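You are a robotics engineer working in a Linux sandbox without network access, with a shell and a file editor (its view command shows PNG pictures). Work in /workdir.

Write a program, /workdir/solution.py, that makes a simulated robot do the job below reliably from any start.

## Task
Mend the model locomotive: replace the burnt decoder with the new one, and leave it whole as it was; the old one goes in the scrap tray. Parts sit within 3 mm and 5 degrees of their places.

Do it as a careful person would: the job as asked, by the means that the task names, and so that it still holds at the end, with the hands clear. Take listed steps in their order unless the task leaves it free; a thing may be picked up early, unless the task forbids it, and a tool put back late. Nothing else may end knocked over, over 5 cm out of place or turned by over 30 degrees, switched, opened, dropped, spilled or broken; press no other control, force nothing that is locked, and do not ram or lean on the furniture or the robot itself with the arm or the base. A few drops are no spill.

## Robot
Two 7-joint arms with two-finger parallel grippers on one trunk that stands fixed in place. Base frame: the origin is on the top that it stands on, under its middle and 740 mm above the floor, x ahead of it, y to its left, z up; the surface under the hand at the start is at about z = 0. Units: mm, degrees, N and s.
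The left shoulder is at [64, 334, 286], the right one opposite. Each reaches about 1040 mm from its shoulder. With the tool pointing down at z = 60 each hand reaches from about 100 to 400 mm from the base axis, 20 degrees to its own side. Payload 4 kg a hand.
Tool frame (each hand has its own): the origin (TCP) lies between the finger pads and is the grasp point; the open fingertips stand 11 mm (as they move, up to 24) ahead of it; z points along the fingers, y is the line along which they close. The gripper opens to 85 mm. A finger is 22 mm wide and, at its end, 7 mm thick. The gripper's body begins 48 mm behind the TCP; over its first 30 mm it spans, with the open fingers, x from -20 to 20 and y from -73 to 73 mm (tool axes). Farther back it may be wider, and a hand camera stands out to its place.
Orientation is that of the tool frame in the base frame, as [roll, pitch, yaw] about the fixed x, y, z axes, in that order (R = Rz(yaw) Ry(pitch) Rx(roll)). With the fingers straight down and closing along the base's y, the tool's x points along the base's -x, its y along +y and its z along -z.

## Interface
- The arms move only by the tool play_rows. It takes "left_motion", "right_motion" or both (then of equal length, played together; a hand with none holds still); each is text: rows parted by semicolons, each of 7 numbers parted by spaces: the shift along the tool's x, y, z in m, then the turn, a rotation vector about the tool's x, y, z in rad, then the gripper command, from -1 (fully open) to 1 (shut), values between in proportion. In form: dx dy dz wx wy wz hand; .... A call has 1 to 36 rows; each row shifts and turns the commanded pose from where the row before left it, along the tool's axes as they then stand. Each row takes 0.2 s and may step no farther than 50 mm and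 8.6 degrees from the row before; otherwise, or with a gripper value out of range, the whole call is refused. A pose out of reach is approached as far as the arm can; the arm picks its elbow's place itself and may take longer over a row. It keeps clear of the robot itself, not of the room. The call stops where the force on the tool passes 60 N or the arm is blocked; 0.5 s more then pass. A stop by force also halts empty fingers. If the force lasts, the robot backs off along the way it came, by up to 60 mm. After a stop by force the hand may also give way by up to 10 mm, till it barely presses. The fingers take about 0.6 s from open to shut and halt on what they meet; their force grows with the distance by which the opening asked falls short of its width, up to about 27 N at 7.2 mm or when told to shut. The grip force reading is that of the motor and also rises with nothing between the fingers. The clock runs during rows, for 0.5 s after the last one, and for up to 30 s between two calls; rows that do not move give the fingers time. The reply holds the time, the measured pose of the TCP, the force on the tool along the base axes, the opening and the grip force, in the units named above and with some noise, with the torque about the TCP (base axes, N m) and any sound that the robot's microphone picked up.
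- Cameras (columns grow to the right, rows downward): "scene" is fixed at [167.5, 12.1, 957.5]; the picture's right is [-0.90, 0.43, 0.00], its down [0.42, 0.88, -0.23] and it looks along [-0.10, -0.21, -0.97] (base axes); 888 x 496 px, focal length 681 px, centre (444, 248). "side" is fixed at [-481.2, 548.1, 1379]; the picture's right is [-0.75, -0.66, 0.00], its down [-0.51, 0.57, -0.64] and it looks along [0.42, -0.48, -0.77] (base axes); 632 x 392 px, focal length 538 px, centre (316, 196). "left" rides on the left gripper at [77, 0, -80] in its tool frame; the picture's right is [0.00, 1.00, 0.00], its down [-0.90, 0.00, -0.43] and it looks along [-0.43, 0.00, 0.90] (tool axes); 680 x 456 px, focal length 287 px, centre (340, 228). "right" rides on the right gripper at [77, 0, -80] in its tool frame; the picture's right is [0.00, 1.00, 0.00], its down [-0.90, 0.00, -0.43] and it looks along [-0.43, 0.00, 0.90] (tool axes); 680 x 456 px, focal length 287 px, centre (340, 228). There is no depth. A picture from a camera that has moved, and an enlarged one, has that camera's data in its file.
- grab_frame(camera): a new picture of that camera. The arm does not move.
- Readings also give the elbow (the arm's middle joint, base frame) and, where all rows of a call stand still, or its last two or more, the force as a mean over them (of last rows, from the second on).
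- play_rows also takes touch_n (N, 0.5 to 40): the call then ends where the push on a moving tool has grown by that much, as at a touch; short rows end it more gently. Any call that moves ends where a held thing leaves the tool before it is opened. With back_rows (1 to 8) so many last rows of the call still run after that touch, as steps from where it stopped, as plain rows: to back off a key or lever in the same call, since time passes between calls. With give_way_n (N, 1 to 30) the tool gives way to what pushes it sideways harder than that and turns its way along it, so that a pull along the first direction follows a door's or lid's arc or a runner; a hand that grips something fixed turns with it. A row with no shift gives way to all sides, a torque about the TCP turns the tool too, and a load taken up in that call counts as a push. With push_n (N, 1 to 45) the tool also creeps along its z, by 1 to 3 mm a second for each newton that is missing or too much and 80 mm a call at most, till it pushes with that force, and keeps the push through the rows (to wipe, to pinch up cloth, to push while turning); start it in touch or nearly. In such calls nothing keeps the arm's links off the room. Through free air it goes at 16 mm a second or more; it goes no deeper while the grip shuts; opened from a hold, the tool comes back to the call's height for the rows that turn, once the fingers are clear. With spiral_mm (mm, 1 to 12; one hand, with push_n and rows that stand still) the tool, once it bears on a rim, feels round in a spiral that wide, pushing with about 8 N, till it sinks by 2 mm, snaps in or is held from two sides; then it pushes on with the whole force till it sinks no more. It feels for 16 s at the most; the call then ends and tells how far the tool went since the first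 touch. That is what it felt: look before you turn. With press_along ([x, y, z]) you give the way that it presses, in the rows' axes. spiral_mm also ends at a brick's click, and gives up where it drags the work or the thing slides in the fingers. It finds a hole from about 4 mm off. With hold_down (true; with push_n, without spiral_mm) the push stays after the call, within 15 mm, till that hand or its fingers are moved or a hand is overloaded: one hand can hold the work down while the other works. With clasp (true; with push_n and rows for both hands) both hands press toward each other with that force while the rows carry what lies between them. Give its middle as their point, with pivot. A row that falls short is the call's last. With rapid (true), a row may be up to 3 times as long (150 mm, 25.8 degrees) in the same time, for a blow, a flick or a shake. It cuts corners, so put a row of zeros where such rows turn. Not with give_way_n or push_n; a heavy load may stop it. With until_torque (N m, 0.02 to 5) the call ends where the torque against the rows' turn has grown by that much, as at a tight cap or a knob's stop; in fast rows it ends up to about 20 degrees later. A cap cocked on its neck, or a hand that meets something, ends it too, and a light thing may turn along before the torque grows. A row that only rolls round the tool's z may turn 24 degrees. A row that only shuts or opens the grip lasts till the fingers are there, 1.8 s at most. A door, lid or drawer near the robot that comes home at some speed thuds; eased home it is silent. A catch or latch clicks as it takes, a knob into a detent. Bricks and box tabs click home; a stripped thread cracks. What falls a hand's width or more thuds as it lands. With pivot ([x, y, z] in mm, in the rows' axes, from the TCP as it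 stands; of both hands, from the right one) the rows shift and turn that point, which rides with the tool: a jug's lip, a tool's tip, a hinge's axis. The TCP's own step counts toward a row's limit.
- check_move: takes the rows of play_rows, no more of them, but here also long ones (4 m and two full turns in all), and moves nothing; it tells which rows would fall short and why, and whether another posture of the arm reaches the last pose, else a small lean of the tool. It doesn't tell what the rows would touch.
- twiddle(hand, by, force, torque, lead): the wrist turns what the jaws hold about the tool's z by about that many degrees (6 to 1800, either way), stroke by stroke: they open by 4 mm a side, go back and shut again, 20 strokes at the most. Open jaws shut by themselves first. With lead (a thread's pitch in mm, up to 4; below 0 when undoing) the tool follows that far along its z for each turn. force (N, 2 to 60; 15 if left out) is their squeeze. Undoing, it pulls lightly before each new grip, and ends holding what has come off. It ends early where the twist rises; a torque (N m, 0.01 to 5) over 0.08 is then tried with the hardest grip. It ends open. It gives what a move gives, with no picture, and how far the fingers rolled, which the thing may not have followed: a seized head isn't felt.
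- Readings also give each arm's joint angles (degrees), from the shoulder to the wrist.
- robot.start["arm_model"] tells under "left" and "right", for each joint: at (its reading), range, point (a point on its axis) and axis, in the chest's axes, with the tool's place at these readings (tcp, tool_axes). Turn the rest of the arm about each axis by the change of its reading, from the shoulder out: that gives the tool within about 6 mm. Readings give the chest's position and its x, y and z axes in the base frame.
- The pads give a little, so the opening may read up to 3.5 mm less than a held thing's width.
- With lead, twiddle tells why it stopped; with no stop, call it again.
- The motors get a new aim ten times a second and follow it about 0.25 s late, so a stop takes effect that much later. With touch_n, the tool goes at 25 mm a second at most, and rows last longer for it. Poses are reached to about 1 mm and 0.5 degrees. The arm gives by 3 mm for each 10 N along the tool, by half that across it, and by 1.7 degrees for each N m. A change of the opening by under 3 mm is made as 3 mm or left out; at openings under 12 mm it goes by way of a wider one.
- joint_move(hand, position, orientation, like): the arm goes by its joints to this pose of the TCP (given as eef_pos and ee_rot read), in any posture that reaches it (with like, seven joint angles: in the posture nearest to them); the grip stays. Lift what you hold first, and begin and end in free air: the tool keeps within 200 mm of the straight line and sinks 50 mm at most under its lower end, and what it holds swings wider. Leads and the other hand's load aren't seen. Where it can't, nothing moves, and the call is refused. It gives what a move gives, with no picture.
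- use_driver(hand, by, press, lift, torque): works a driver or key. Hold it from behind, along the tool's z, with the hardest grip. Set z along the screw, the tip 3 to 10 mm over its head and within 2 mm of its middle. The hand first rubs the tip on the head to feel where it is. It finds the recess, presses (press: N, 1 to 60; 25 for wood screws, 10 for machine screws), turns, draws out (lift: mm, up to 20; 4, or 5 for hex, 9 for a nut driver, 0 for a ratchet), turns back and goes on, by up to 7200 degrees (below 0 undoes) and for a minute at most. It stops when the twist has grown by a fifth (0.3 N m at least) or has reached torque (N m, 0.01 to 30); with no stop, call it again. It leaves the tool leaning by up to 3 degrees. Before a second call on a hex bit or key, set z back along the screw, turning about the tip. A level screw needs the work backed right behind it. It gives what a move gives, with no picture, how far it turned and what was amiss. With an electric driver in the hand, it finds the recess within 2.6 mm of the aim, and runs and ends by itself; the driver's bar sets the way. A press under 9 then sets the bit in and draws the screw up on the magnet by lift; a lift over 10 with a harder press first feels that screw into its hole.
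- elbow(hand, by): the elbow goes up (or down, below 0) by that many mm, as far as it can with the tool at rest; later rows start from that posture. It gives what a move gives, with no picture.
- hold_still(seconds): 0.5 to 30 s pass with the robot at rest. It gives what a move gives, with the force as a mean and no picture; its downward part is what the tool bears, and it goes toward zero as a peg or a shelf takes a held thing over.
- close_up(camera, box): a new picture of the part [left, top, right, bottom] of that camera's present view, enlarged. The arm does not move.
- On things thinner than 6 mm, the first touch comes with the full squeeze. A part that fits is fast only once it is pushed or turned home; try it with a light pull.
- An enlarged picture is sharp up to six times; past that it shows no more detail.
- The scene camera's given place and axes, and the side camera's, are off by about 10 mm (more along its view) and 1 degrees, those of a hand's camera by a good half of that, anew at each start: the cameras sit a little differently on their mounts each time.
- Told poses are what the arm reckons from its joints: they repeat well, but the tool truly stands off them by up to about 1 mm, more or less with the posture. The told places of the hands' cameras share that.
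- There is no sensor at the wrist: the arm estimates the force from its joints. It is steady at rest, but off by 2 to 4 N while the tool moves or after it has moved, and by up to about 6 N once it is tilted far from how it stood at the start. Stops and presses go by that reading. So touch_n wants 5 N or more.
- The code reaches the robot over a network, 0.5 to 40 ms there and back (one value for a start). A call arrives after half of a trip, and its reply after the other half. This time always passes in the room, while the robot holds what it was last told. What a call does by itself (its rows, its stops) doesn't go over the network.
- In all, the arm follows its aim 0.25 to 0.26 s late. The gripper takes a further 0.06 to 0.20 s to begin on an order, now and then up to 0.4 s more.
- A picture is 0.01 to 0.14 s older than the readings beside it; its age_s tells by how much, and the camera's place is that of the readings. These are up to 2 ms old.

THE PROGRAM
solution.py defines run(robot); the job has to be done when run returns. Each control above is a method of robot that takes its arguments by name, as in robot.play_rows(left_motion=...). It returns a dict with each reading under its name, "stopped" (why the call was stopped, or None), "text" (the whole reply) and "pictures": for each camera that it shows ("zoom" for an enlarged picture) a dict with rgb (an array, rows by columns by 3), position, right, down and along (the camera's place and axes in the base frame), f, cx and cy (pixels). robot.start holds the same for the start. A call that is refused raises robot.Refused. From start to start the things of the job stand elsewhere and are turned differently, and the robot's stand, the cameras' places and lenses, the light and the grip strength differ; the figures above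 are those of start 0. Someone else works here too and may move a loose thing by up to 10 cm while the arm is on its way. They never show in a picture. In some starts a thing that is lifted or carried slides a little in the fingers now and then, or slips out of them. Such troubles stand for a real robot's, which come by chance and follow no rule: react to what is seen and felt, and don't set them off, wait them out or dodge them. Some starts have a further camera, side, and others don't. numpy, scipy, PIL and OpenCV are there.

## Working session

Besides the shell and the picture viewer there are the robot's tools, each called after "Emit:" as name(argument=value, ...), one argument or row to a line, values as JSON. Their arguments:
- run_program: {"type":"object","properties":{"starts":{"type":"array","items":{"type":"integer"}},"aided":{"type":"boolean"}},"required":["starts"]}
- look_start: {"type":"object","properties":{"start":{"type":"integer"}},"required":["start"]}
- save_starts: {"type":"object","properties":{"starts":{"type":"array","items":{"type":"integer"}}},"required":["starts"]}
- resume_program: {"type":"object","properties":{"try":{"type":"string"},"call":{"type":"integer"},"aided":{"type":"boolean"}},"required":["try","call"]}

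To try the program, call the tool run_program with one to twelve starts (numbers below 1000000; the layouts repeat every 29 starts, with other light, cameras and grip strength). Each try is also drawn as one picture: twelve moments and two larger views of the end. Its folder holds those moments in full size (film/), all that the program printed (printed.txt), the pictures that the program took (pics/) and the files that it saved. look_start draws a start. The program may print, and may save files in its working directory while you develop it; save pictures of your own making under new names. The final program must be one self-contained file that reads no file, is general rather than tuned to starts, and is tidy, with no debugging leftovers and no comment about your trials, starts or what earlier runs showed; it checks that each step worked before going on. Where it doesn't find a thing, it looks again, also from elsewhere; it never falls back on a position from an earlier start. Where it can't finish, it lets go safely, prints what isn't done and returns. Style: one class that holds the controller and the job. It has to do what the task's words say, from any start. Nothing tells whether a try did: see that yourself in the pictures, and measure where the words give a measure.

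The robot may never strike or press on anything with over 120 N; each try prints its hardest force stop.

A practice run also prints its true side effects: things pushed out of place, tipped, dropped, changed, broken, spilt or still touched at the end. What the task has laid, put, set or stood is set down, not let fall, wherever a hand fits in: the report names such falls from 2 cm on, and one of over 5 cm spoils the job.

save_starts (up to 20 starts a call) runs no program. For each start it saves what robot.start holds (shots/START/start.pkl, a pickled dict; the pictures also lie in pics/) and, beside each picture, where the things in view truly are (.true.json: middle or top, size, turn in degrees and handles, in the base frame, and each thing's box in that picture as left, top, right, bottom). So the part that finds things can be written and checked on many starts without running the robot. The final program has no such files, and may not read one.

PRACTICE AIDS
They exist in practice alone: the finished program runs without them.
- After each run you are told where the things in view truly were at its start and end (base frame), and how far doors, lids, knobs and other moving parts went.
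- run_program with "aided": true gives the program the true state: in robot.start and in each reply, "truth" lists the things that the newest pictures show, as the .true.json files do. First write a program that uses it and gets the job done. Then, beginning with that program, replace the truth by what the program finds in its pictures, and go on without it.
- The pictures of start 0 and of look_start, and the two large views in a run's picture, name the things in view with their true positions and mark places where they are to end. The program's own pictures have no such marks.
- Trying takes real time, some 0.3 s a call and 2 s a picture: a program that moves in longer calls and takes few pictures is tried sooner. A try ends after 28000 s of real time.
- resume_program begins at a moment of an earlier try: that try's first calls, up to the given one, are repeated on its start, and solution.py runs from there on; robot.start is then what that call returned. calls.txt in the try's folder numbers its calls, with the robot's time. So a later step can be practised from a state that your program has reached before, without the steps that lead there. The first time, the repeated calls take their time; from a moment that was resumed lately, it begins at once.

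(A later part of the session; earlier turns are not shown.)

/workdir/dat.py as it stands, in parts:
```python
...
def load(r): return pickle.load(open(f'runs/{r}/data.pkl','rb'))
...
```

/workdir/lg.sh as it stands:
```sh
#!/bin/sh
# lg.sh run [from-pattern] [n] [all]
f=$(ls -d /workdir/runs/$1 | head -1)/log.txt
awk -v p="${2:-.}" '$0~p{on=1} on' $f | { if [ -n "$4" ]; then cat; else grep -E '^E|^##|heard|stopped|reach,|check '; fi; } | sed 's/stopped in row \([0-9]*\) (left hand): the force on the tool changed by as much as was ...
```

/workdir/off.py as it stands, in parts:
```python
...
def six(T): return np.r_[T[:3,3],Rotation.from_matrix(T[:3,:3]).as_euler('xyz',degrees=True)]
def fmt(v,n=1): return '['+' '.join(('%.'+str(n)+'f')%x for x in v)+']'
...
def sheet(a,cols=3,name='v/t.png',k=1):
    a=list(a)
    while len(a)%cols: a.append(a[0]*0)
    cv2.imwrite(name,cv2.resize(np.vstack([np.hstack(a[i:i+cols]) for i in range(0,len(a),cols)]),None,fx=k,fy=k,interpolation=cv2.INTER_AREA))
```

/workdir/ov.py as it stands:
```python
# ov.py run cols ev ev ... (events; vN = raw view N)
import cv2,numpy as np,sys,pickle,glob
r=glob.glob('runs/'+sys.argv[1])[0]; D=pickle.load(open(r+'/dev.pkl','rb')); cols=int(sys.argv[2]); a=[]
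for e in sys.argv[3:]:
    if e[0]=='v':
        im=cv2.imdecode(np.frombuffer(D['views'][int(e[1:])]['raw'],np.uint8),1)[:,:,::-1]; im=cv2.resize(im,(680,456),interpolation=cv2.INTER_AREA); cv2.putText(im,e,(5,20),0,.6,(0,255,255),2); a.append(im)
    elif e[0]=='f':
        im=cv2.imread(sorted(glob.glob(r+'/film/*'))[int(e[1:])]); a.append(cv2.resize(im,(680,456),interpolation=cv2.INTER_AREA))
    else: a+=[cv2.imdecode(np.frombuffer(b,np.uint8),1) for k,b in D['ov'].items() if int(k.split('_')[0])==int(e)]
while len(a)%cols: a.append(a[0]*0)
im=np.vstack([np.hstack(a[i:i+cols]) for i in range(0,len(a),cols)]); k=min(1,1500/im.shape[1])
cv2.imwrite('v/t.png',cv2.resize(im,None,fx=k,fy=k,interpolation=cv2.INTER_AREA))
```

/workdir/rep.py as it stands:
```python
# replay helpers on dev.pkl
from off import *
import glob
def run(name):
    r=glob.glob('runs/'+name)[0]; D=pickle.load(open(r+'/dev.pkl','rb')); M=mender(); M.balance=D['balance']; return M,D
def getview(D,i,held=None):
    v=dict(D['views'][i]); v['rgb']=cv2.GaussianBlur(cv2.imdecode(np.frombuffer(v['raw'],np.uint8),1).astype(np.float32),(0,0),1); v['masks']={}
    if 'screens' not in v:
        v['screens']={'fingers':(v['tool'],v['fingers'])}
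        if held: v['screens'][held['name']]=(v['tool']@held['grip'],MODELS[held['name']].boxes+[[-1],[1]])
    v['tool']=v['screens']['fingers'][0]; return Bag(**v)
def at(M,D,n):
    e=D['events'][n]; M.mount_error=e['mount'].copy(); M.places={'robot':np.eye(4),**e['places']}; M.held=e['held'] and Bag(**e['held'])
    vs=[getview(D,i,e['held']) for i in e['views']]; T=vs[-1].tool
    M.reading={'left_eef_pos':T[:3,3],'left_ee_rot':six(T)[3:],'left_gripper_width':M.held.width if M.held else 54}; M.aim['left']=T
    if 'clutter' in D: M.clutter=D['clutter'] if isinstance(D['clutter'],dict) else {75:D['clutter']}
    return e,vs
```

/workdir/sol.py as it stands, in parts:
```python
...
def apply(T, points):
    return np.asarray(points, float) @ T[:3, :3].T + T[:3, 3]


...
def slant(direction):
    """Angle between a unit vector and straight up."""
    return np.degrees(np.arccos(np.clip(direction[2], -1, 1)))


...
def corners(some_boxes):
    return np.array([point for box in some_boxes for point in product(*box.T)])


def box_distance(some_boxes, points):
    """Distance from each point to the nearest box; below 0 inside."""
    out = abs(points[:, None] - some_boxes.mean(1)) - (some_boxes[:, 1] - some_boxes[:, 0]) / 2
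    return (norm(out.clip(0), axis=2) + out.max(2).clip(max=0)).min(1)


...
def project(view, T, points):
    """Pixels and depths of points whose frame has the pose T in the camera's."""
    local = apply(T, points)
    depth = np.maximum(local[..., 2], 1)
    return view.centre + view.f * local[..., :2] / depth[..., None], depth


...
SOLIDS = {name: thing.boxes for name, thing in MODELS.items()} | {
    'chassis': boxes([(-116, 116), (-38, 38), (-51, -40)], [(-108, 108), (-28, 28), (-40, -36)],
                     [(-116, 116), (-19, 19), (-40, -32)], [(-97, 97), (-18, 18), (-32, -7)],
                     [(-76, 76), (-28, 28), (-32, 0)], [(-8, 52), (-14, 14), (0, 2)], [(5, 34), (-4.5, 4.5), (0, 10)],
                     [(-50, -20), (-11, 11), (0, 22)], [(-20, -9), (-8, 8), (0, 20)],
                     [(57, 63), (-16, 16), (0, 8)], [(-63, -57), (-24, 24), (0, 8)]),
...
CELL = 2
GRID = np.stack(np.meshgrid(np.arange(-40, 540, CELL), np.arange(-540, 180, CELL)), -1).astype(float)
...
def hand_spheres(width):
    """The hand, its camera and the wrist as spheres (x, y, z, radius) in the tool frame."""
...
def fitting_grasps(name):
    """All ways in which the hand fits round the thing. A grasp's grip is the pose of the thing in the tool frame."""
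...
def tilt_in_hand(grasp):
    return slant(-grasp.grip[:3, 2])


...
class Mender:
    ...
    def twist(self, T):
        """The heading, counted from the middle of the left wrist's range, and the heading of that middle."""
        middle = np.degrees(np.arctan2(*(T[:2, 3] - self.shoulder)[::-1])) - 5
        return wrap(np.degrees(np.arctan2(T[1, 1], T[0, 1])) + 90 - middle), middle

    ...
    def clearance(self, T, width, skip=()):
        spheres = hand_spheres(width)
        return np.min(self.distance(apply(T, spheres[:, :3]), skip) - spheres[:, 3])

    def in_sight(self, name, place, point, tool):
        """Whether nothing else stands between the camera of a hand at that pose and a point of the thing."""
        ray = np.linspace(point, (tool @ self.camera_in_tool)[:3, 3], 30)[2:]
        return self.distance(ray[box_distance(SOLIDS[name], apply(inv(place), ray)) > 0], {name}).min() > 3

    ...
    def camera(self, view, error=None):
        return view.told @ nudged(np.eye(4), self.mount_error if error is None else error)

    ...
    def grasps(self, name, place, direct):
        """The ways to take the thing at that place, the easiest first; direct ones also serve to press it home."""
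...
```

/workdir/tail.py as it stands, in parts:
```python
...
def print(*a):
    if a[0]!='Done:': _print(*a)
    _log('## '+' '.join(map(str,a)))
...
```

Emit:
run_program(
  starts=[13,16,14,7,1,3,5,9],
  aided=true,
)

```text
start 13: the program ran to its end; ended at 259 s after 197 calls; force stops 0; side effects: none; picture: runs/026_start13/film.png
truly, at the start (base frame, mm): new decoder middle [254.0, -288.0, 10.0], turned 112.0 degrees; locomotive shell middle [180.0, -219.0, 79.0], turned -90.0 degrees; scrap top [75.0, -128.0, 4.0], turned -82.0 degrees; locomotive leaflet middle [415.0, -275.0, 133.0], turned -93.0 degrees; locomotive chassis middle [180.0, -220.0, 46.0], turned -90.0 degrees
truly, at the end (base frame, mm): new decoder middle [179.0, -240.0, 64.0], turned -90.0 degrees; locomotive shell middle [180.0, -219.0, 79.0], turned -90.0 degrees; burnt decoder middle [77.0, -128.0, 14.0], turned -82.0 degrees; scrap top [75.0, -128.0, 4.0], turned -82.0 degrees; locomotive chassis middle [180.0, -220.0, 46.0], turned -90.0 degrees; scrap tray middle [75.0, -128.0, 11.0], turned -82.0 degrees; locomotive leaflet middle [415.0, -275.0, 133.0], turned -93.0 degrees; antistatic pad middle [160.0, -55.0, 6.0], turned -90.0 degrees; blue plug middle [178.0, 80.0, 7.0], turned -90.0 degrees; blue lead middle [65.0, 109.0, 3.0]; blue plug middle [178.0, 138.0, 7.0], turned -90.0 degrees
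calls 197 checks 53 pics 41 sim 259 real 464 cpu 60

start 16: the program ran to its end; ended at 289 s after 221 calls; force stops 0; side effects: none; picture: runs/026_start16/film.png
truly, at the start (base frame, mm): new decoder middle [134.0, -8.0, 8.0], turned -116.0 degrees; locomotive shell middle [180.0, -220.0, 79.0], turned -90.0 degrees; scrap top [66.0, -175.0, 4.0], turned -88.0 degrees; locomotive leaflet middle [355.0, -241.0, 133.0], turned -98.0 degrees; locomotive chassis middle [180.0, -220.0, 46.0], turned -90.0 degrees; scrap tray middle [66.0, -175.0, 11.0], turned -88.0 degrees; wiring chart middle [469.0, 295.0, 145.0], turned -90.0 degrees; antistatic pad middle [176.0, -34.0, 6.0], turned -76.0 degrees
truly, at the end (base frame, mm): new decoder middle [180.0, -239.0, 64.0], turned -90.0 degrees; locomotive shell middle [180.0, -219.0, 79.0], turned -91.0 degrees; burnt decoder middle [67.0, -176.0, 14.0], turned -117.0 degrees; scrap top [66.0, -175.0, 4.0], turned -88.0 degrees; locomotive chassis middle [180.0, -219.0, 46.0], turned -90.0 degrees; locomotive leaflet middle [355.0, -241.0, 133.0], turned -98.0 degrees; scrap tray middle [66.0, -175.0, 11.0], turned -88.0 degrees; antistatic pad middle [176.0, -34.0, 6.0], turned -76.0 degrees; blue plug middle [179.0, 80.0, 7.0], turned -90.0 degrees; blue lead middle [65.0, 109.0, 3.0]; blue plug middle [179.0, 138.0, 7.0], turned -90.0 degrees
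calls 221 checks 62 pics 47 sim 289 real 490 cpu 65

start 14: the program ran to its end; ended at 626 s after 432 calls; force stops 0; side effects: none; picture: runs/026_start14/film.png
truly, at the start (base frame, mm): new decoder middle [42.0, -239.0, 10.0], turned 141.0 degrees; locomotive shell middle [180.0, -220.0, 79.0], turned -90.0 degrees; scrap top [81.0, -107.0, 4.0], turned -1.0 degrees; locomotive leaflet middle [381.0, -215.0, 133.0], turned -87.0 degrees; wiring chart middle [469.0, 295.0, 145.0], turned -90.0 degrees
truly, at the end (base frame, mm): new decoder middle [179.0, -238.0, 64.0], turned -90.0 degrees; locomotive shell middle [49.0, -212.0, 29.0], turned 180.0 degrees; burnt decoder middle [83.0, -107.0, 14.0], turned -91.0 degrees; scrap top [81.0, -107.0, 4.0], turned -1.0 degrees; scrap tray middle [81.0, -107.0, 11.0], turned -1.0 degrees; locomotive chassis middle [179.0, -219.0, 46.0], turned -90.0 degrees; antistatic pad middle [160.0, -55.0, 6.0], turned -90.0 degrees; blue plug middle [179.0, 80.0, 7.0], turned -90.0 degrees; blue lead middle [65.0, 109.0, 3.0]; locomotive leaflet middle [381.0, -215.0, 133.0], turned -87.0 degrees; blue plug middle [179.0, 138.0, 7.0], turned -90.0 degrees; yellow plug middle [176.0, 204.0, 7.0], turned -90.0 degrees
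Setback: the new decoder is not where it was
Setback: the arm fell short of its aim
Setback: the shell has slid in the fingers
Setback: the shell has slid in the fingers
Setback: the arm fell short of its aim
Setback: the shell has slid in the fingers
Setback: something is in the way of the shell
Setback: there is no room for the shell
Not done: putting the shell back on
calls 432 checks 129 pics 79 sim 626 real 926 cpu 158

start 7: the program ran to its end; ended at 283 s after 232 calls; force stops 0; side effects: none; picture: runs/026_start7/film.png
truly, at the start (base frame, mm): new decoder middle [179.0, 19.0, 10.0], turned -151.0 degrees; locomotive shell middle [180.0, -220.0, 79.0], turned -90.0 degrees; scrap top [66.0, -117.0, 4.0], turned -175.0 degrees; locomotive leaflet middle [331.0, -276.0, 133.0], turned -90.0 degrees; locomotive chassis middle [180.0, -220.0, 46.0], turned -90.0 degrees
truly, at the end (base frame, mm): new decoder middle [180.0, -239.0, 64.0], turned -90.0 degrees; locomotive shell middle [180.0, -218.0, 79.0], turned -90.0 degrees; burnt decoder middle [67.0, -118.0, 14.0], turned -85.0 degrees; scrap top [66.0, -117.0, 4.0], turned -175.0 degrees; locomotive chassis middle [180.0, -219.0, 46.0], turned -90.0 degrees; locomotive leaflet middle [331.0, -276.0, 133.0], turned -90.0 degrees; scrap tray middle [66.0, -117.0, 11.0], turned -175.0 degrees; antistatic pad middle [160.0, -55.0, 6.0], turned -90.0 degrees; blue plug middle [179.0, 80.0, 7.0], turned -93.0 degrees; blue lead middle [65.0, 110.0, 3.0]; blue plug middle [179.0, 138.0, 7.0], turned -90.0 degrees
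calls 232 checks 62 pics 49 sim 283 real 502 cpu 66

start 1: the program ran to its end; ended at 246 s after 201 calls; force stops 0; side effects: none; picture: runs/026_start1/film.png
truly, at the start (base frame, mm): new decoder middle [127.0, 38.0, 10.0], turned -121.0 degrees; locomotive shell middle [180.0, -220.0, 79.0], turned -90.0 degrees; scrap top [74.0, -190.0, 4.0], turned -6.0 degrees; locomotive leaflet middle [380.0, -165.0, 133.0], turned -80.0 degrees; wiring chart middle [469.0, 295.0, 145.0], turned -90.0 degrees; locomotive chassis middle [180.0, -220.0, 46.0], turned -90.0 degrees
truly, at the end (base frame, mm): new decoder middle [180.0, -240.0, 64.0], turned -90.0 degrees; locomotive shell middle [180.0, -219.0, 79.0], turned -90.0 degrees; burnt decoder middle [74.0, -192.0, 14.0], turned -156.0 degrees; scrap top [74.0, -190.0, 4.0], turned -6.0 degrees; locomotive chassis middle [180.0, -220.0, 46.0], turned -90.0 degrees; scrap tray middle [74.0, -190.0, 11.0], turned -6.0 degrees; locomotive leaflet middle [380.0, -165.0, 133.0], turned -80.0 degrees; antistatic pad middle [160.0, -55.0, 6.0], turned -90.0 degrees; blue plug middle [179.0, 80.0, 7.0], turned -90.0 degrees; blue lead middle [65.0, 109.0, 3.0]; blue plug middle [179.0, 138.0, 7.0], turned -90.0 degrees
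calls 201 checks 59 pics 41 sim 246 real 446 cpu 55

start 3: the program ran to its end; ended at 263 s after 194 calls; force stops 0; side effects: none; picture: runs/026_start3/film.png
truly, at the start (base frame, mm): new decoder middle [257.0, -24.0, 10.0], turned 34.0 degrees; locomotive shell middle [180.0, -219.0, 79.0], turned -90.0 degrees; scrap top [81.0, -152.0, 4.0], turned -1.0 degrees; locomotive leaflet middle [406.0, -279.0, 133.0], turned -83.0 degrees; locomotive chassis middle [180.0, -220.0, 46.0], turned -90.0 degrees; wiring chart middle [469.0, 295.0, 145.0], turned -90.0 degrees; scrap tray middle [81.0, -152.0, 11.0], turned -1.0 degrees
truly, at the end (base frame, mm): new decoder middle [180.0, -240.0, 64.0], turned -90.0 degrees; locomotive shell middle [180.0, -220.0, 79.0], turned -90.0 degrees; burnt decoder middle [81.0, -154.0, 14.0], turned -90.0 degrees; scrap top [81.0, -152.0, 4.0], turned -1.0 degrees; locomotive chassis middle [180.0, -221.0, 46.0], turned -90.0 degrees; scrap tray middle [81.0, -152.0, 11.0], turned -1.0 degrees; locomotive leaflet middle [406.0, -279.0, 133.0], turned -83.0 degrees; antistatic pad middle [160.0, -55.0, 6.0], turned -90.0 degrees; blue plug middle [178.0, 80.0, 7.0], turned -90.0 degrees; blue lead middle [65.0, 109.0, 3.0]; blue plug middle [178.0, 138.0, 7.0], turned -90.0 degrees
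calls 194 checks 53 pics 41 sim 263 real 460 cpu 57

start 5: the program ran to its end; ended at 307 s after 229 calls; force stops 0; side effects: none; picture: runs/026_start5/film.png
truly, at the start (base frame, mm): new decoder middle [228.0, -9.0, 10.0], turned 64.0 degrees; locomotive shell middle [180.0, -220.0, 79.0], turned -90.0 degrees; scrap top [63.0, -155.0, 4.0], turned -120.0 degrees; locomotive leaflet middle [387.0, -288.0, 133.0], turned -95.0 degrees; locomotive chassis middle [180.0, -220.0, 46.0], turned -90.0 degrees; scrap tray middle [63.0, -155.0, 11.0], turned -120.0 degrees; antistatic pad middle [160.0, -55.0, 6.0], turned -90.0 degrees; wiring chart middle [469.0, 295.0, 145.0], turned -90.0 degrees
truly, at the end (base frame, mm): new decoder middle [181.0, -240.0, 64.0], turned -90.0 degrees; locomotive shell middle [181.0, -219.0, 79.0], turned -90.0 degrees; burnt decoder middle [65.0, -155.0, 14.0], turned -90.0 degrees; scrap top [63.0, -155.0, 4.0], turned -120.0 degrees; locomotive chassis middle [181.0, -219.0, 46.0], turned -90.0 degrees; locomotive leaflet middle [387.0, -288.0, 133.0], turned -95.0 degrees; scrap tray middle [63.0, -155.0, 11.0], turned -120.0 degrees; antistatic pad middle [160.0, -55.0, 6.0], turned -90.0 degrees; blue plug middle [179.0, 80.0, 7.0], turned -91.0 degrees; blue lead middle [65.0, 109.0, 3.0]; blue plug middle [179.0, 138.0, 7.0], turned -90.0 degrees
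calls 229 checks 62 pics 48 sim 307 real 554 cpu 68

start 9: the program ran to its end; ended at 276 s after 183 calls; force stops 0; side effects: none; picture: runs/026_start9/film.png
truly, at the start (base frame, mm): new decoder middle [255.0, -52.0, 10.0], turned -145.0 degrees; locomotive shell middle [180.0, -220.0, 79.0], turned -90.0 degrees; scrap top [64.0, -124.0, 4.0], turned 175.0 degrees; locomotive leaflet middle [405.0, -237.0, 133.0], turned -94.0 degrees; locomotive chassis middle [180.0, -220.0, 46.0], turned -90.0 degrees
truly, at the end (base frame, mm): new decoder middle [275.0, 42.0, 9.0], turned -129.0 degrees; locomotive shell middle [142.0, 26.0, 29.0], turned 0.0 degrees; burnt decoder middle [64.0, -125.0, 14.0], turned -94.0 degrees; scrap top [64.0, -124.0, 4.0], turned 175.0 degrees; blue plug middle [179.0, 80.0, 7.0], turned -90.0 degrees; blue plug middle [179.0, 138.0, 7.0], turned -90.0 degrees; antistatic pad middle [160.0, -55.0, 6.0], turned -90.0 degrees; yellow plug middle [176.0, 204.0, 7.0], turned -90.0 degrees; blue lead middle [65.0, 109.0, 3.0]; yellow plug middle [176.0, 262.0, 7.0], turned -90.0 degrees; locomotive chassis middle [180.0, -220.0, 46.0], turned -90.0 degrees; scrap tray middle [64.0, -124.0, 11.0], turned 175.0 degrees; locomotive leaflet middle [405.0, -237.0, 133.0], turned -94.0 degrees; wiring chart middle [469.0, 295.0, 145.0], turned -90.0 degrees; yellow lead middle [65.0, 233.0, 3.0]; red plug middle [176.0, 328.0, 7.0], turned -90.0 degrees
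Setback: the new decoder is not where it was
Setback: the new decoder lies so that the hand cannot take it
Setback: the new decoder lies so that the hand cannot take it
Setback: the new decoder lies so that the hand cannot take it
Setback: the new decoder lies so that the hand cannot take it
Setback: the new decoder lies so that the hand cannot take it
Not done: plugging the new decoder in; putting the shell back on
calls 183 checks 60 pics 39 sim 276 real 517 cpu 110
```

```bash
cd /workdir && ./lg.sh '026*14' 'Done: putting the burnt' 120
```

```text
## Done: putting the burnt in the scrap tray
E22 search new [41.8 -238.3 10.6 -0.1 -0.4 141] v[22, 23] like 0.86 cpu 4 tr[42, -239, 10] y141.0 t0
## pick new w18 tool [39 -236 33 180 10 141]
E23 track new [41.8 -238.3 10.6 -0.1 -0.4 141] v[24] share 0.00 tr[11, -156, 9] y133.0 t90
## Setback: the new is not where it was
115   t158 p11 [39.9 -235.5 141.2] [-179.9 9.3 141] F[-1.0 -0.4 -1.4] w30.0  left hand out of reach, approached as far as the arm can: row 10 (row 10: the arm would meet the o
## Setback: the arm fell short of its aim
E24 search new [41.8 -238.3 10.6 -0.1 -0.4 141] v[25, 26] like 0.00 cpu 0 tr[11, -156, 9] y133.0 t90
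E25 search new [5.2 -159.3 0.6 6.8 6.5 134.3] v[27, 28, 29] like 0.56 cpu 16 tr[11, -156, 9] y133.0 t90
E26 search new [10.8 -156.2 10.6 -90.8 -1.3 132.2] v[30, 31] like 0.81 cpu 10 tr[11, -156, 9] y133.0 t90
## pick new w30 tool [4 -163 28 179 21 -138]
E27 track new [11.4 -155.7 9.8 -91.4 -1.0 133.3] v[32] share 0.97 tr[11, -156, 9] y133.0 t90
E28 track new [11.5 -155.4 9.9 -90.5 -1.2 134] v[33] share 0.94 tr[11, -156, 9] y133.0 t90
E29 grip new [11.3 -154.1 38.3 -88.0 -1.5 134.9] v[34] in hand [-3.9 1.1 20.1 -67.4 0.7 89.6] tr[11, -156, 38] y133.0 t90
E30 grip new [87.9 -197.6 39.4 -43.9 -0.3 105.2] v[35] in hand [-4.2 0.6 22.2 -69.1 1.0 89.4] tr[88, -198, 41] y105.0 t44
E31 search new [88.6 -197.2 9.2 -41.0 0.1 104.6] v[36, 37] like 0.86 cpu 3 tr[89, -198, 8] y105.0 t41
179   check row 10, 11, 12 (row 10: the arm would meet the other arm; short by 3.0 mm and 0.0 degrees
180   check row 13, 14, 15 (row 13: the arm would meet the other arm; short by 3.0 mm and 0.0 degrees
   ... 4 checks
## pick new w30 tool [80 -199 29 -180 21 -165]
E32 track new [89.2 -197.0 8.6 -40.7 0.1 105.6] v[38] share 0.91 tr[89, -198, 8] y105.0 t41
E33 track new [89.3 -197.2 8.8 -40.6 -0.4 105.9] v[39] share 0.91 tr[89, -198, 8] y105.0 t41
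E34 grip new [89.7 -196.1 39.1 -40.3 -0.7 107.1] v[40] in hand [-1.4 0.6 21.6 -19.6 0.8 89.2] tr[89, -197, 39] y106.0 t40
E35 grip new [97.2 -196.4 40.4 3.2 -0.1 90.3] v[41] in hand [-2.2 0.6 24.3 -16.1 0.9 89.3] tr[96, -197, 43] y90.0 t1
E36 search new [97.2 -197.4 11.9 -0.3 -0.5 89.4] v[42, 43] like 0.86 cpu 4 tr[98, -198, 10] y90.0 t0
## pick new w30 tool [97 -198 34 -180 -0 -1]
E37 track new [96.4 -197.3 10.0 -0.6 -0.4 89.1] v[44] share 0.96 tr[98, -198, 10] y90.0 t0
E38 track new [96.0 -197.4 9.7 0.2 -0.5 89.1] v[45] share 0.94 tr[98, -198, 10] y90.0 t0
E39 grip new [94.4 -197.1 38.8 -1.4 -0.5 88.5] v[46] in hand [-2.0 -0.1 22.2 -1.6 -0.2 -89.4] tr[97, -197, 40] y89.0 t1
E40 board chassis [179.5 -219.2 51.2 0.3 0.0 -90.1] v[47] share 1.00 tr[179, -219, 46] y-90.0 t0
E41 grip new [195.1 -239.2 123.1 -0.2 -0.8 -90.1] v[48] in hand [-0.9 -0.3 22.6 -1.9 0.1 -89.4] tr[193, -239, 125] y-90.0 t2
E42 grip new [180.2 -239.4 91.3 -0.2 0.1 -90.2] v[49] in hand [-0.3 0.3 22.2 -2.5 0.1 -89.3] tr[179, -240, 92] y-90.0 t3
249   t349 p11 [178.6 -240.0 91.1] [-180.0 2.9 -179.5] F[-0.2 1.4 1.3] w30.0 T6 TOUCH row 10
250   t357 p3 [179.6 -238.2 85] [-179.5 2.3 -179.7] F[-0.9 1.5 -0.4] w30.0  the left tool went since the first touch: [0.7, 1.9, -5.8] | heard: snap | stopped in row 3 (left h
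E43 search new [179.1 -238.2 65.0 3.3 -1.5 -90.7] v[50, 51] like 0.88 cpu 4 tr[179, -238, 64] y-90.0 t2
E44 board chassis [179.3 -218.2 51.3 0.2 -0.5 -90.2] v[50, 51] share 0.83 tr[179, -219, 46] y-90.0 t0
## Done: plugging the new in
E45 search shell [142.9 29.1 0.3 0.6 -0.1 0.1] v[52, 53] like 0.92 cpu 4 tr[143, 28, 29] y0.0 t0
## pick shell w38 tool [146 29 27 -179 -0 0]
E46 track shell [142.8 28.6 0.3 0.2 -0.2 0.2] v[54] share 0.90 tr[143, 28, 29] y0.0 t0
E47 track shell [142.5 28.1 0.1 -0.0 -0.2 0.3] v[55] share 0.89 tr[143, 28, 29] y0.0 t0
E48 grip shell [145.3 27.0 15.6 -0.4 -12.9 0.7] v[56] in hand [-0.7 0.3 40.7 -0.4 12.5 -0.3] tr[139, 27, 43] y1.0 t13
## Setback: the shell has slid in the fingers
E49 search shell [47.6 -211.9 0.9 -0.2 0.3 14.6] v[57, 58] like 0.91 cpu 4 tr[47, -212, 29] y15.0 t0
## pick shell w38 tool [52 -211 27 180 10 15]
E50 track shell [47.0 -212.2 0.3 -0.0 -0.1 14.5] v[59] share 0.97 tr[47, -212, 29] y15.0 t0
E51 track shell [47.2 -211.7 0.4 0.1 0.2 14.2] v[60] share 0.77 tr[47, -212, 29] y15.0 t0
E52 grip shell [47.1 -211.7 30.5 -0.0 0.5 14] v[61] in hand [-0.2 -0.1 27.0 0.2 9.9 0.1] tr[48, -212, 59] y14.0 t0
318   check row 1 (row 1: the arm would meet the other arm; short by 6.0 mm and 0.0 degrees ALT
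319   check row 1 (row 1: the arm would meet the other arm; short by 6.0 mm and 0.0 degrees ALT
E53 grip shell [50.5 -212.0 24.7 -0.8 -17.7 15.1] v[62] in hand [4.7 -0.1 37.6 -0.6 27.5 0.1] tr[42, -214, 50] y16.0 t20
## Setback: the shell has slid in the fingers
326   check row 1 (row 1: the arm would meet the other arm; short by 161.0 mm and 0.0 degrees ALT
327   check row 1, 12 (row 1: the arm would meet the other arm; short by 161.0 mm and 0.0 degrees ALT
331   t473 p24 [48.7 -212.1 52.4] [-179.4 27.9 45.3] F[-0.4 1.1 -1.4] w38.0 T10 TOUCH row 21
E54 search shell [38.1 -222.3 1.2 -0.9 -0.4 45.2] v[63, 64] like 0.91 cpu 4 tr[37, -223, 29] y45.0 t0
## pick shell w38 tool [40 -220 28 179 -0 45]
E55 track shell [37.2 -222.7 0.5 -0.3 -0.4 45] v[65] share 0.95 tr[37, -223, 29] y45.0 t0
E56 track shell [37.3 -222.8 0.3 -0.1 -0.4 45.1] v[66] share 0.86 tr[37, -223, 29] y45.0 t0
E57 grip shell [36.4 -222.9 30.1 -0.5 -0.2 45] v[67] in hand [-3.9 -0.4 26.2 -0.2 -0.7 0.4] tr[36, -223, 58] y45.0 t0
## Setback: the arm fell short of its aim
E58 board chassis [178.8 -218.2 50.1 -0.0 0.2 -90.3] v[68] share 1.00 tr[179, -219, 46] y-90.0 t0
E59 grip shell [178.0 -152.4 104.5 0.8 -30.5 -91.3] v[69] in hand [3.1 0.5 32.3 0.6 29.3 1.1] tr[178, -140, 122] y-90.0 t38
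## Setback: the shell has slid in the fingers
373   t542 p24 [34.0 -212.8 51.3] [-180.0 29.5 -178.8] F[-1.2 -0.2 0.3] w38.0 T10 TOUCH row 19
E60 search shell [53.2 -210.7 0.9 -0.3 -0.2 -179.4] v[70, 71] like 0.90 cpu 4 tr[54, -211, 29] y-179.0 t0
E61 search shell [53.1 -210.9 0.8 0.0 -0.1 -179.4] v[72, 73] like 0.86 cpu 4 tr[54, -211, 29] y-179.0 t0
## pick shell w38 tool [48 -211 29 -180 20 -179]
E62 track shell [53.5 -211.4 1.0 0.0 0.2 -179.3] v[74] share 0.88 tr[54, -211, 29] y-179.0 t0
E63 track shell [53.0 -211.1 0.6 -0.0 -0.1 -179.2] v[75] share 0.67 tr[54, -211, 29] y-179.0 t0
E64 grip shell [53.3 -211.4 31.4 0.0 -0.1 -179.4] v[76] in hand [4.3 0.3 27.7 0.0 20.0 0] tr[54, -211, 59] y-179.0 t0
409   check row 1 (row 1: the arm would meet the other arm; short by 7.0 mm and 0.0 degrees ALT
410   check row 1 (row 1: the arm would meet the other arm; short by 7.0 mm and 0.0 degrees ALT
E65 grip shell [49.8 -212.4 36.7 -0.0 2.5 180] v[77] in hand [3.2 0.0 25.8 0.3 17.1 0] tr[50, -212, 62] y-180.0 t0
418   t604 p7 [44.1 -212.5 31.5] [179.7 17.2 179.9] F[0.4 0.1 0.2] w38.0 T6 TOUCH row 7
E66 grip shell [48.6 -212.4 5.7 -0.1 -0.1 180] v[78] in hand [3.4 -0.1 26.0 0.2 17.3 0] tr[50, -212, 32] y-180.0 t3
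## Setback: something is in the way of the shell
422   check row 1 (row 1: the arm would meet the other arm; short by 13.0 mm and 0.0 degrees ALT
423   check row 1 (row 1: the arm would meet the other arm; short by 13.0 mm and 0.0 degrees ALT
## Setback: there is no room for the shell
426   check row 1 (row 1: the arm would meet the other arm; short by 16.0 mm and 0.0 degrees ALT
## Not done: putting the shell back on
```

```bash
cd /workdir && ./lg.sh '026*start9' 'Done: putting the burnt' 30; python ov.py 026_start9 3 $(grep -E '^E[0-9]+ search new' runs/026_start9/log.txt | tail -1 | sed 's/E\([0-9]*\).*/\1/') f11
```

```text
## Done: putting the burnt in the scrap tray
E21 search new [255.2 -52.2 10.6 -0.1 -0.7 -144.7] v[21, 22] like 0.83 cpu 4 tr[255, -52, 10] y-145.0 t0
## pick new w18 tool [255 -52 33 180 -1 -145]
E22 track new [255.2 -52.2 10.6 -0.1 -0.7 -144.7] v[23] share 0.00 tr[275, 42, 9] y-129.0 t90
## Setback: the new is not where it was
E23 search new [255.2 -52.2 10.6 -0.1 -0.7 -144.7] v[24, 25] like 0.00 cpu 0 tr[275, 42, 9] y-129.0 t90
E24 search new [275.6 41.9 12.4 -90.7 0.9 -129.1] v[26, 27, 28] like 0.53 cpu 15 tr[275, 42, 9] y-129.0 t90
E25 search new [275.6 42.4 9.8 -89.5 0.3 -129.7] v[29, 30] like 0.79 cpu 4 tr[275, 42, 9] y-129.0 t90
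## Setback: the new lies so that the hand cannot take it
E26 search new [275.8 42.8 9.6 -89.5 0.3 -129.8] v[31, 32] like 0.79 cpu 9 tr[275, 42, 9] y-129.0 t90
## Setback: the new lies so that the hand cannot take it
E27 search new [275.7 42.7 9.2 -89.4 0.3 -129.8] v[33, 34] like 0.79 cpu 9 tr[275, 42, 9] y-129.0 t90
## Setback: the new lies so that the hand cannot take it
E28 search new [275.8 42.7 9.3 -89.6 0.3 -129.8] v[35, 36] like 0.78 cpu 9 tr[275, 42, 9] y-129.0 t90
## Setback: the new lies so that the hand cannot take it
E29 search new [275.7 42.8 9.7 -90.0 0.0 -129.8] v[37, 38] like 0.79 cpu 3 tr[275, 42, 9] y-129.0 t90
## Setback: the new lies so that the hand cannot take it
## Not done: plugging the new in; putting the shell back on
```

```bash
cd /workdir && cat > t23.py <<'EOF'
from rep import *
import sys,time
M,D=run(sys.argv[1]); e,vs=at(M,D,int(sys.argv[2])); name=e['name']; M.places[name]=e['T']
for k,v in M.places.items(): print(k,fmt(six(v),0))
place=e['T']
for way in fitting_grasps(name):
    tool=place@inv(way.grip)
    if abs(tool[2,1])>.45 or slant(-tool[:3,2])>52: continue
    sp=hand_spheres(way.width+7); pts=apply(tool,sp[:,:3])
    gaps={k:np.min(box_distance(SOLIDS[k],apply(inv(p),pts))-sp[:,3]) for k,p in M.places.items() if k!=name}
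    k=min(gaps,key=gaps.get)
    print(way.width,fmt(six(tool),0),'tilt %.0f twist %.0f clear %.1f'%(tilt_in_hand(way),M.twist(tool)[0],M.clearance(tool,way.width+7,{name})),k,round(gaps[k]),M.in_sight(name,place,apply(place,way.spot),tool))
print(len(M.grasps(name,place,False)))
im=np.uint8((M.clutter[18]>0)*100+(M.clutter[75]>0)*100); im=cv2.cvtColor(im,cv2.COLOR_GRAY2BGR)
for k,p in M.places.items():
    for b in SOLIDS[k]:
        c=(apply(p,corners([b]))[:,:2]-GRID[0,0])/CELL; cv2.polylines(im,[cv2.convexHull(np.int32(c))],True,(0,0,255))
im=cv2.resize(im[::-1],None,fx=1.6,fy=1.6); v=getview(D,int(sys.argv[3])); p=v.rgb[:,:,::-1].clip(0,255).astype(np.uint8); p=cv2.resize(p,None,fx=im.shape[0]/p.shape[0],fy=im.shape[0]/p.shape[0])
cv2.imwrite('v/t.png',np.hstack([im,p[:im.shape[0]]]))
EOF
python t23.py 026_start9 25 27
```

```text
robot [0 0 0 0 0 0]
leaflet [310 -236 0 -0 27 -4]
chassis [182 -220 51 -0 -0 -90]
pad [162 -56 0 0 0 88]
tray [67 -125 0 0 0 175]
new decoder [276 42 10 -90 0 -130]
shell [143 27 2 0 1 -0]
burnt decoder [65 -125 14 -2 1 -93]
30 [268 49 21 -180 -50 -40] tilt 140 twist 19 clear -14.0 shell -5 True
30 [269 48 24 -180 -40 -40] tilt 130 twist 19 clear -20.1 shell 4 True
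30 [271 46 25 -180 -30 -40] tilt 120 twist 19 clear -15.1 shell 10 True
30 [273 44 27 -180 -20 -40] tilt 110 twist 19 clear -14.0 shell 17 True
30 [276 42 28 -180 -10 -40] tilt 100 twist 18 clear -13.2 shell 24 True
30 [278 40 28 -180 -0 -40] tilt 90 twist 18 clear -11.7 leaflet 15 True
30 [281 38 28 -180 10 -40] tilt 80 twist 18 clear -12.6 leaflet -6 True
30 [283 36 27 -180 20 -40] tilt 70 twist 18 clear -25.3 leaflet -25 True
30 [285 34 26 -180 30 -40] tilt 60 twist 18 clear -37.7 leaflet -38 False
30 [287 33 24 -180 40 -40] tilt 50 twist 18 clear -60.9 leaflet -61 False
30 [289 31 22 -180 50 -39] tilt 40 twist 18 clear -89.0 leaflet -89 False
30 [289 31 22 180 -50 141] tilt 40 twist -162 clear -81.6 leaflet -82 True
30 [287 33 24 180 -40 140] tilt 50 twist -162 clear -36.5 leaflet -36 True
30 [285 34 26 180 -30 140] tilt 60 twist -162 clear -6.7 leaflet 7 True
30 [283 36 27 180 -20 140] tilt 70 twist -162 clear -12.4 leaflet 31 True
30 [281 38 28 180 -10 140] tilt 80 twist -162 clear -12.6 shell 36 True
30 [278 40 28 180 0 140] tilt 90 twist -162 clear -11.7 shell 30 True
30 [276 42 28 180 10 140] tilt 100 twist -162 clear -13.2 shell 24 True
30 [273 44 27 180 20 140] tilt 110 twist -161 clear -14.0 shell 17 True
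30 [271 46 25 180 30 140] tilt 120 twist -161 clear -15.1 shell 10 True
30 [269 48 24 180 40 140] tilt 130 twist -161 clear -20.1 shell 4 True
30 [268 49 21 180 50 140] tilt 140 twist -161 clear -18.3 shell -5 True
0
```

View /workdir/v/t.png

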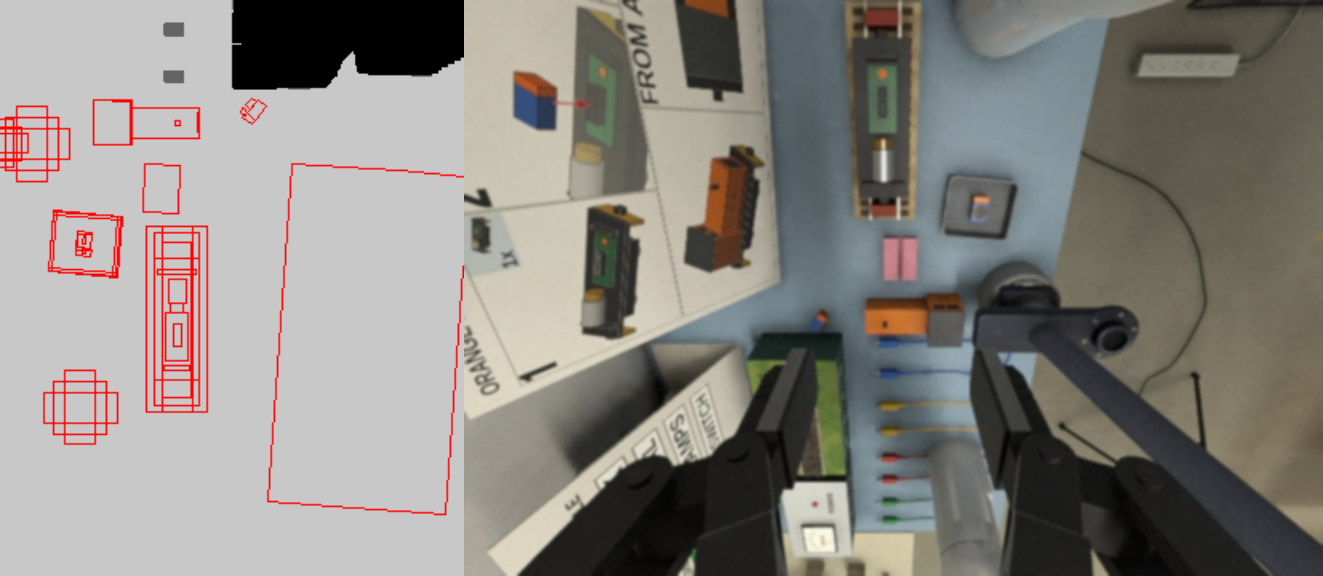

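```bash
cd /workdir && cat > t24.py <<'EOF'
import json,glob,collections,numpy as np
D=collections.defaultdict(dict)
for f in glob.glob('shots/*/pics/*.true.json'):
    j=json.load(open(f)); s=f.split('/')[1]
    things=j if isinstance(j,list) else j.get('things') or j
    for t in things:
        c=t.get('middle') or t.get('centre') or t.get('top')
        D[t['name']][(s,round(c[1]/20))]=(c,t.get('size'),t.get('turn',t.get('yaw')))
for n,v in D.items():
    c=np.array([x[0] for x in v.values()]); sz=[x[1] for x in v.values() if x[1]]
    print(n,len(v),c.min(0),c.max(0),sz[0] if sz else None)
EOF
python t24.py; cat t15.py
```

```text
new decoder 29 [  41. -342.    8.] [280.  38.  15.] [30.0, 18.0, 20.0]
locomotive shell 29 [ 180. -220.   79.] [ 180. -219.   79.] [131.0, 56.0, 57.0]
scrap 29 [  63. -230.    4.] [  93. -107.    4.] [79.0, 69.0]
locomotive leaflet 29 [ 331. -312.  133.] [ 429. -165.  133.] [420.0, 193.0, 265.0]
locomotive chassis 24 [ 180. -220.   46.] [ 180. -220.   46.] [167.0, 56.0, 54.0]
wiring chart 20 [469. 295. 145.] [469. 295. 145.] [420.0, 136.0, 290.0]
scrap tray 8 [  63. -215.   11.] [  91. -115.   11.] [85.0, 75.0, 22.0]
antistatic pad 7 [160. -55.   6.] [176. -34.   6.] [60.0, 44.0, 12.0]
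blue plug 1 [179.  80.   7.] [179.  80.   7.] [13.0, 13.0, 51.0]
# coverage: things moved at random by up to 100 mm
from rep import *
import sys,time
rng=np.random.default_rng(int(sys.argv[3]) if len(sys.argv)>3 else 0)
name=sys.argv[2]
M,D=run(sys.argv[1])
ev=[i for i,e in enumerate(D['events']) if e['name']=='new decoder' and e['what']=='search' and 'burnt decoder' in e['places']][0]
e,vs=at(M,D,ev); M.held=None; M.overviews=[getview(D,i) for i in range(3)]
M.robot.check_move=lambda **k:{'text':'every row is in reach'}
M.aim['left']=pose((180,-140,200),facing(270))
if name=='shell':
    M.places['new decoder']=M.home('new decoder')
base=M.places[name]; print(six(base).round(0))
n=0; res={}
while n<30:
    r=rng.uniform(30,100); a=rng.uniform(0,6.283)
    rest=turn('x',rng.choice([0,0,0,42,-42] if name!='shell' else [0]))
    T=resting(MODELS[name],turn('z',six(base)[5]+rng.uniform(-30,30))@rest,base[:2,3]+r*np.array([np.cos(a),np.sin(a)]),0)
    pts=apply(T,MODELS[name].points); pts[:,2]=pts[:,2].clip(8)
    if M.distance(pts,{name}).min()<4 or pts[:,0].min()<-40: continue
    n+=1; M.places[name]=T; t=time.time()
    try:
        g=M.choose_grasp(name); k='direct' if M.serves(g) else 'regrasp w%d'%g.width
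    except RuntimeError: k='NONE'
    res[k]=res.get(k,0)+1
    if k=='NONE' or time.time()-t>12: print(k,six(T).round(0),'gap',M.distance(pts,{name}).min().round(0),'%.0fs'%(time.time()-t))
print(sys.argv[1:],res)
```

```bash
cd /workdir && cat > t25.py <<'EOF'
from rep import *
M,D=run('026_start9'); e,vs=at(M,D,25); ims=[]
for i in (29,30,31,32):
    v=getview(D,i); im=np.ascontiguousarray(v.rgb[:,:,::-1].clip(0,255).astype(np.uint8))
    for h,c in ((0,(255,0,0)),(20,(0,255,255)),(40,(0,0,255)),(60,(255,0,255))):
        p=project(v,inv(M.camera(v)),np.array([[248,130,h],[248,70,h],[330,70,h]]))[0]
        cv2.polylines(im,[np.int32(p)],False,c,1)
    ims.append(cv2.resize(im,(680,456)))
sheet(ims,2,k=.9)
EOF
python t25.py
```

```text
(no output)
```

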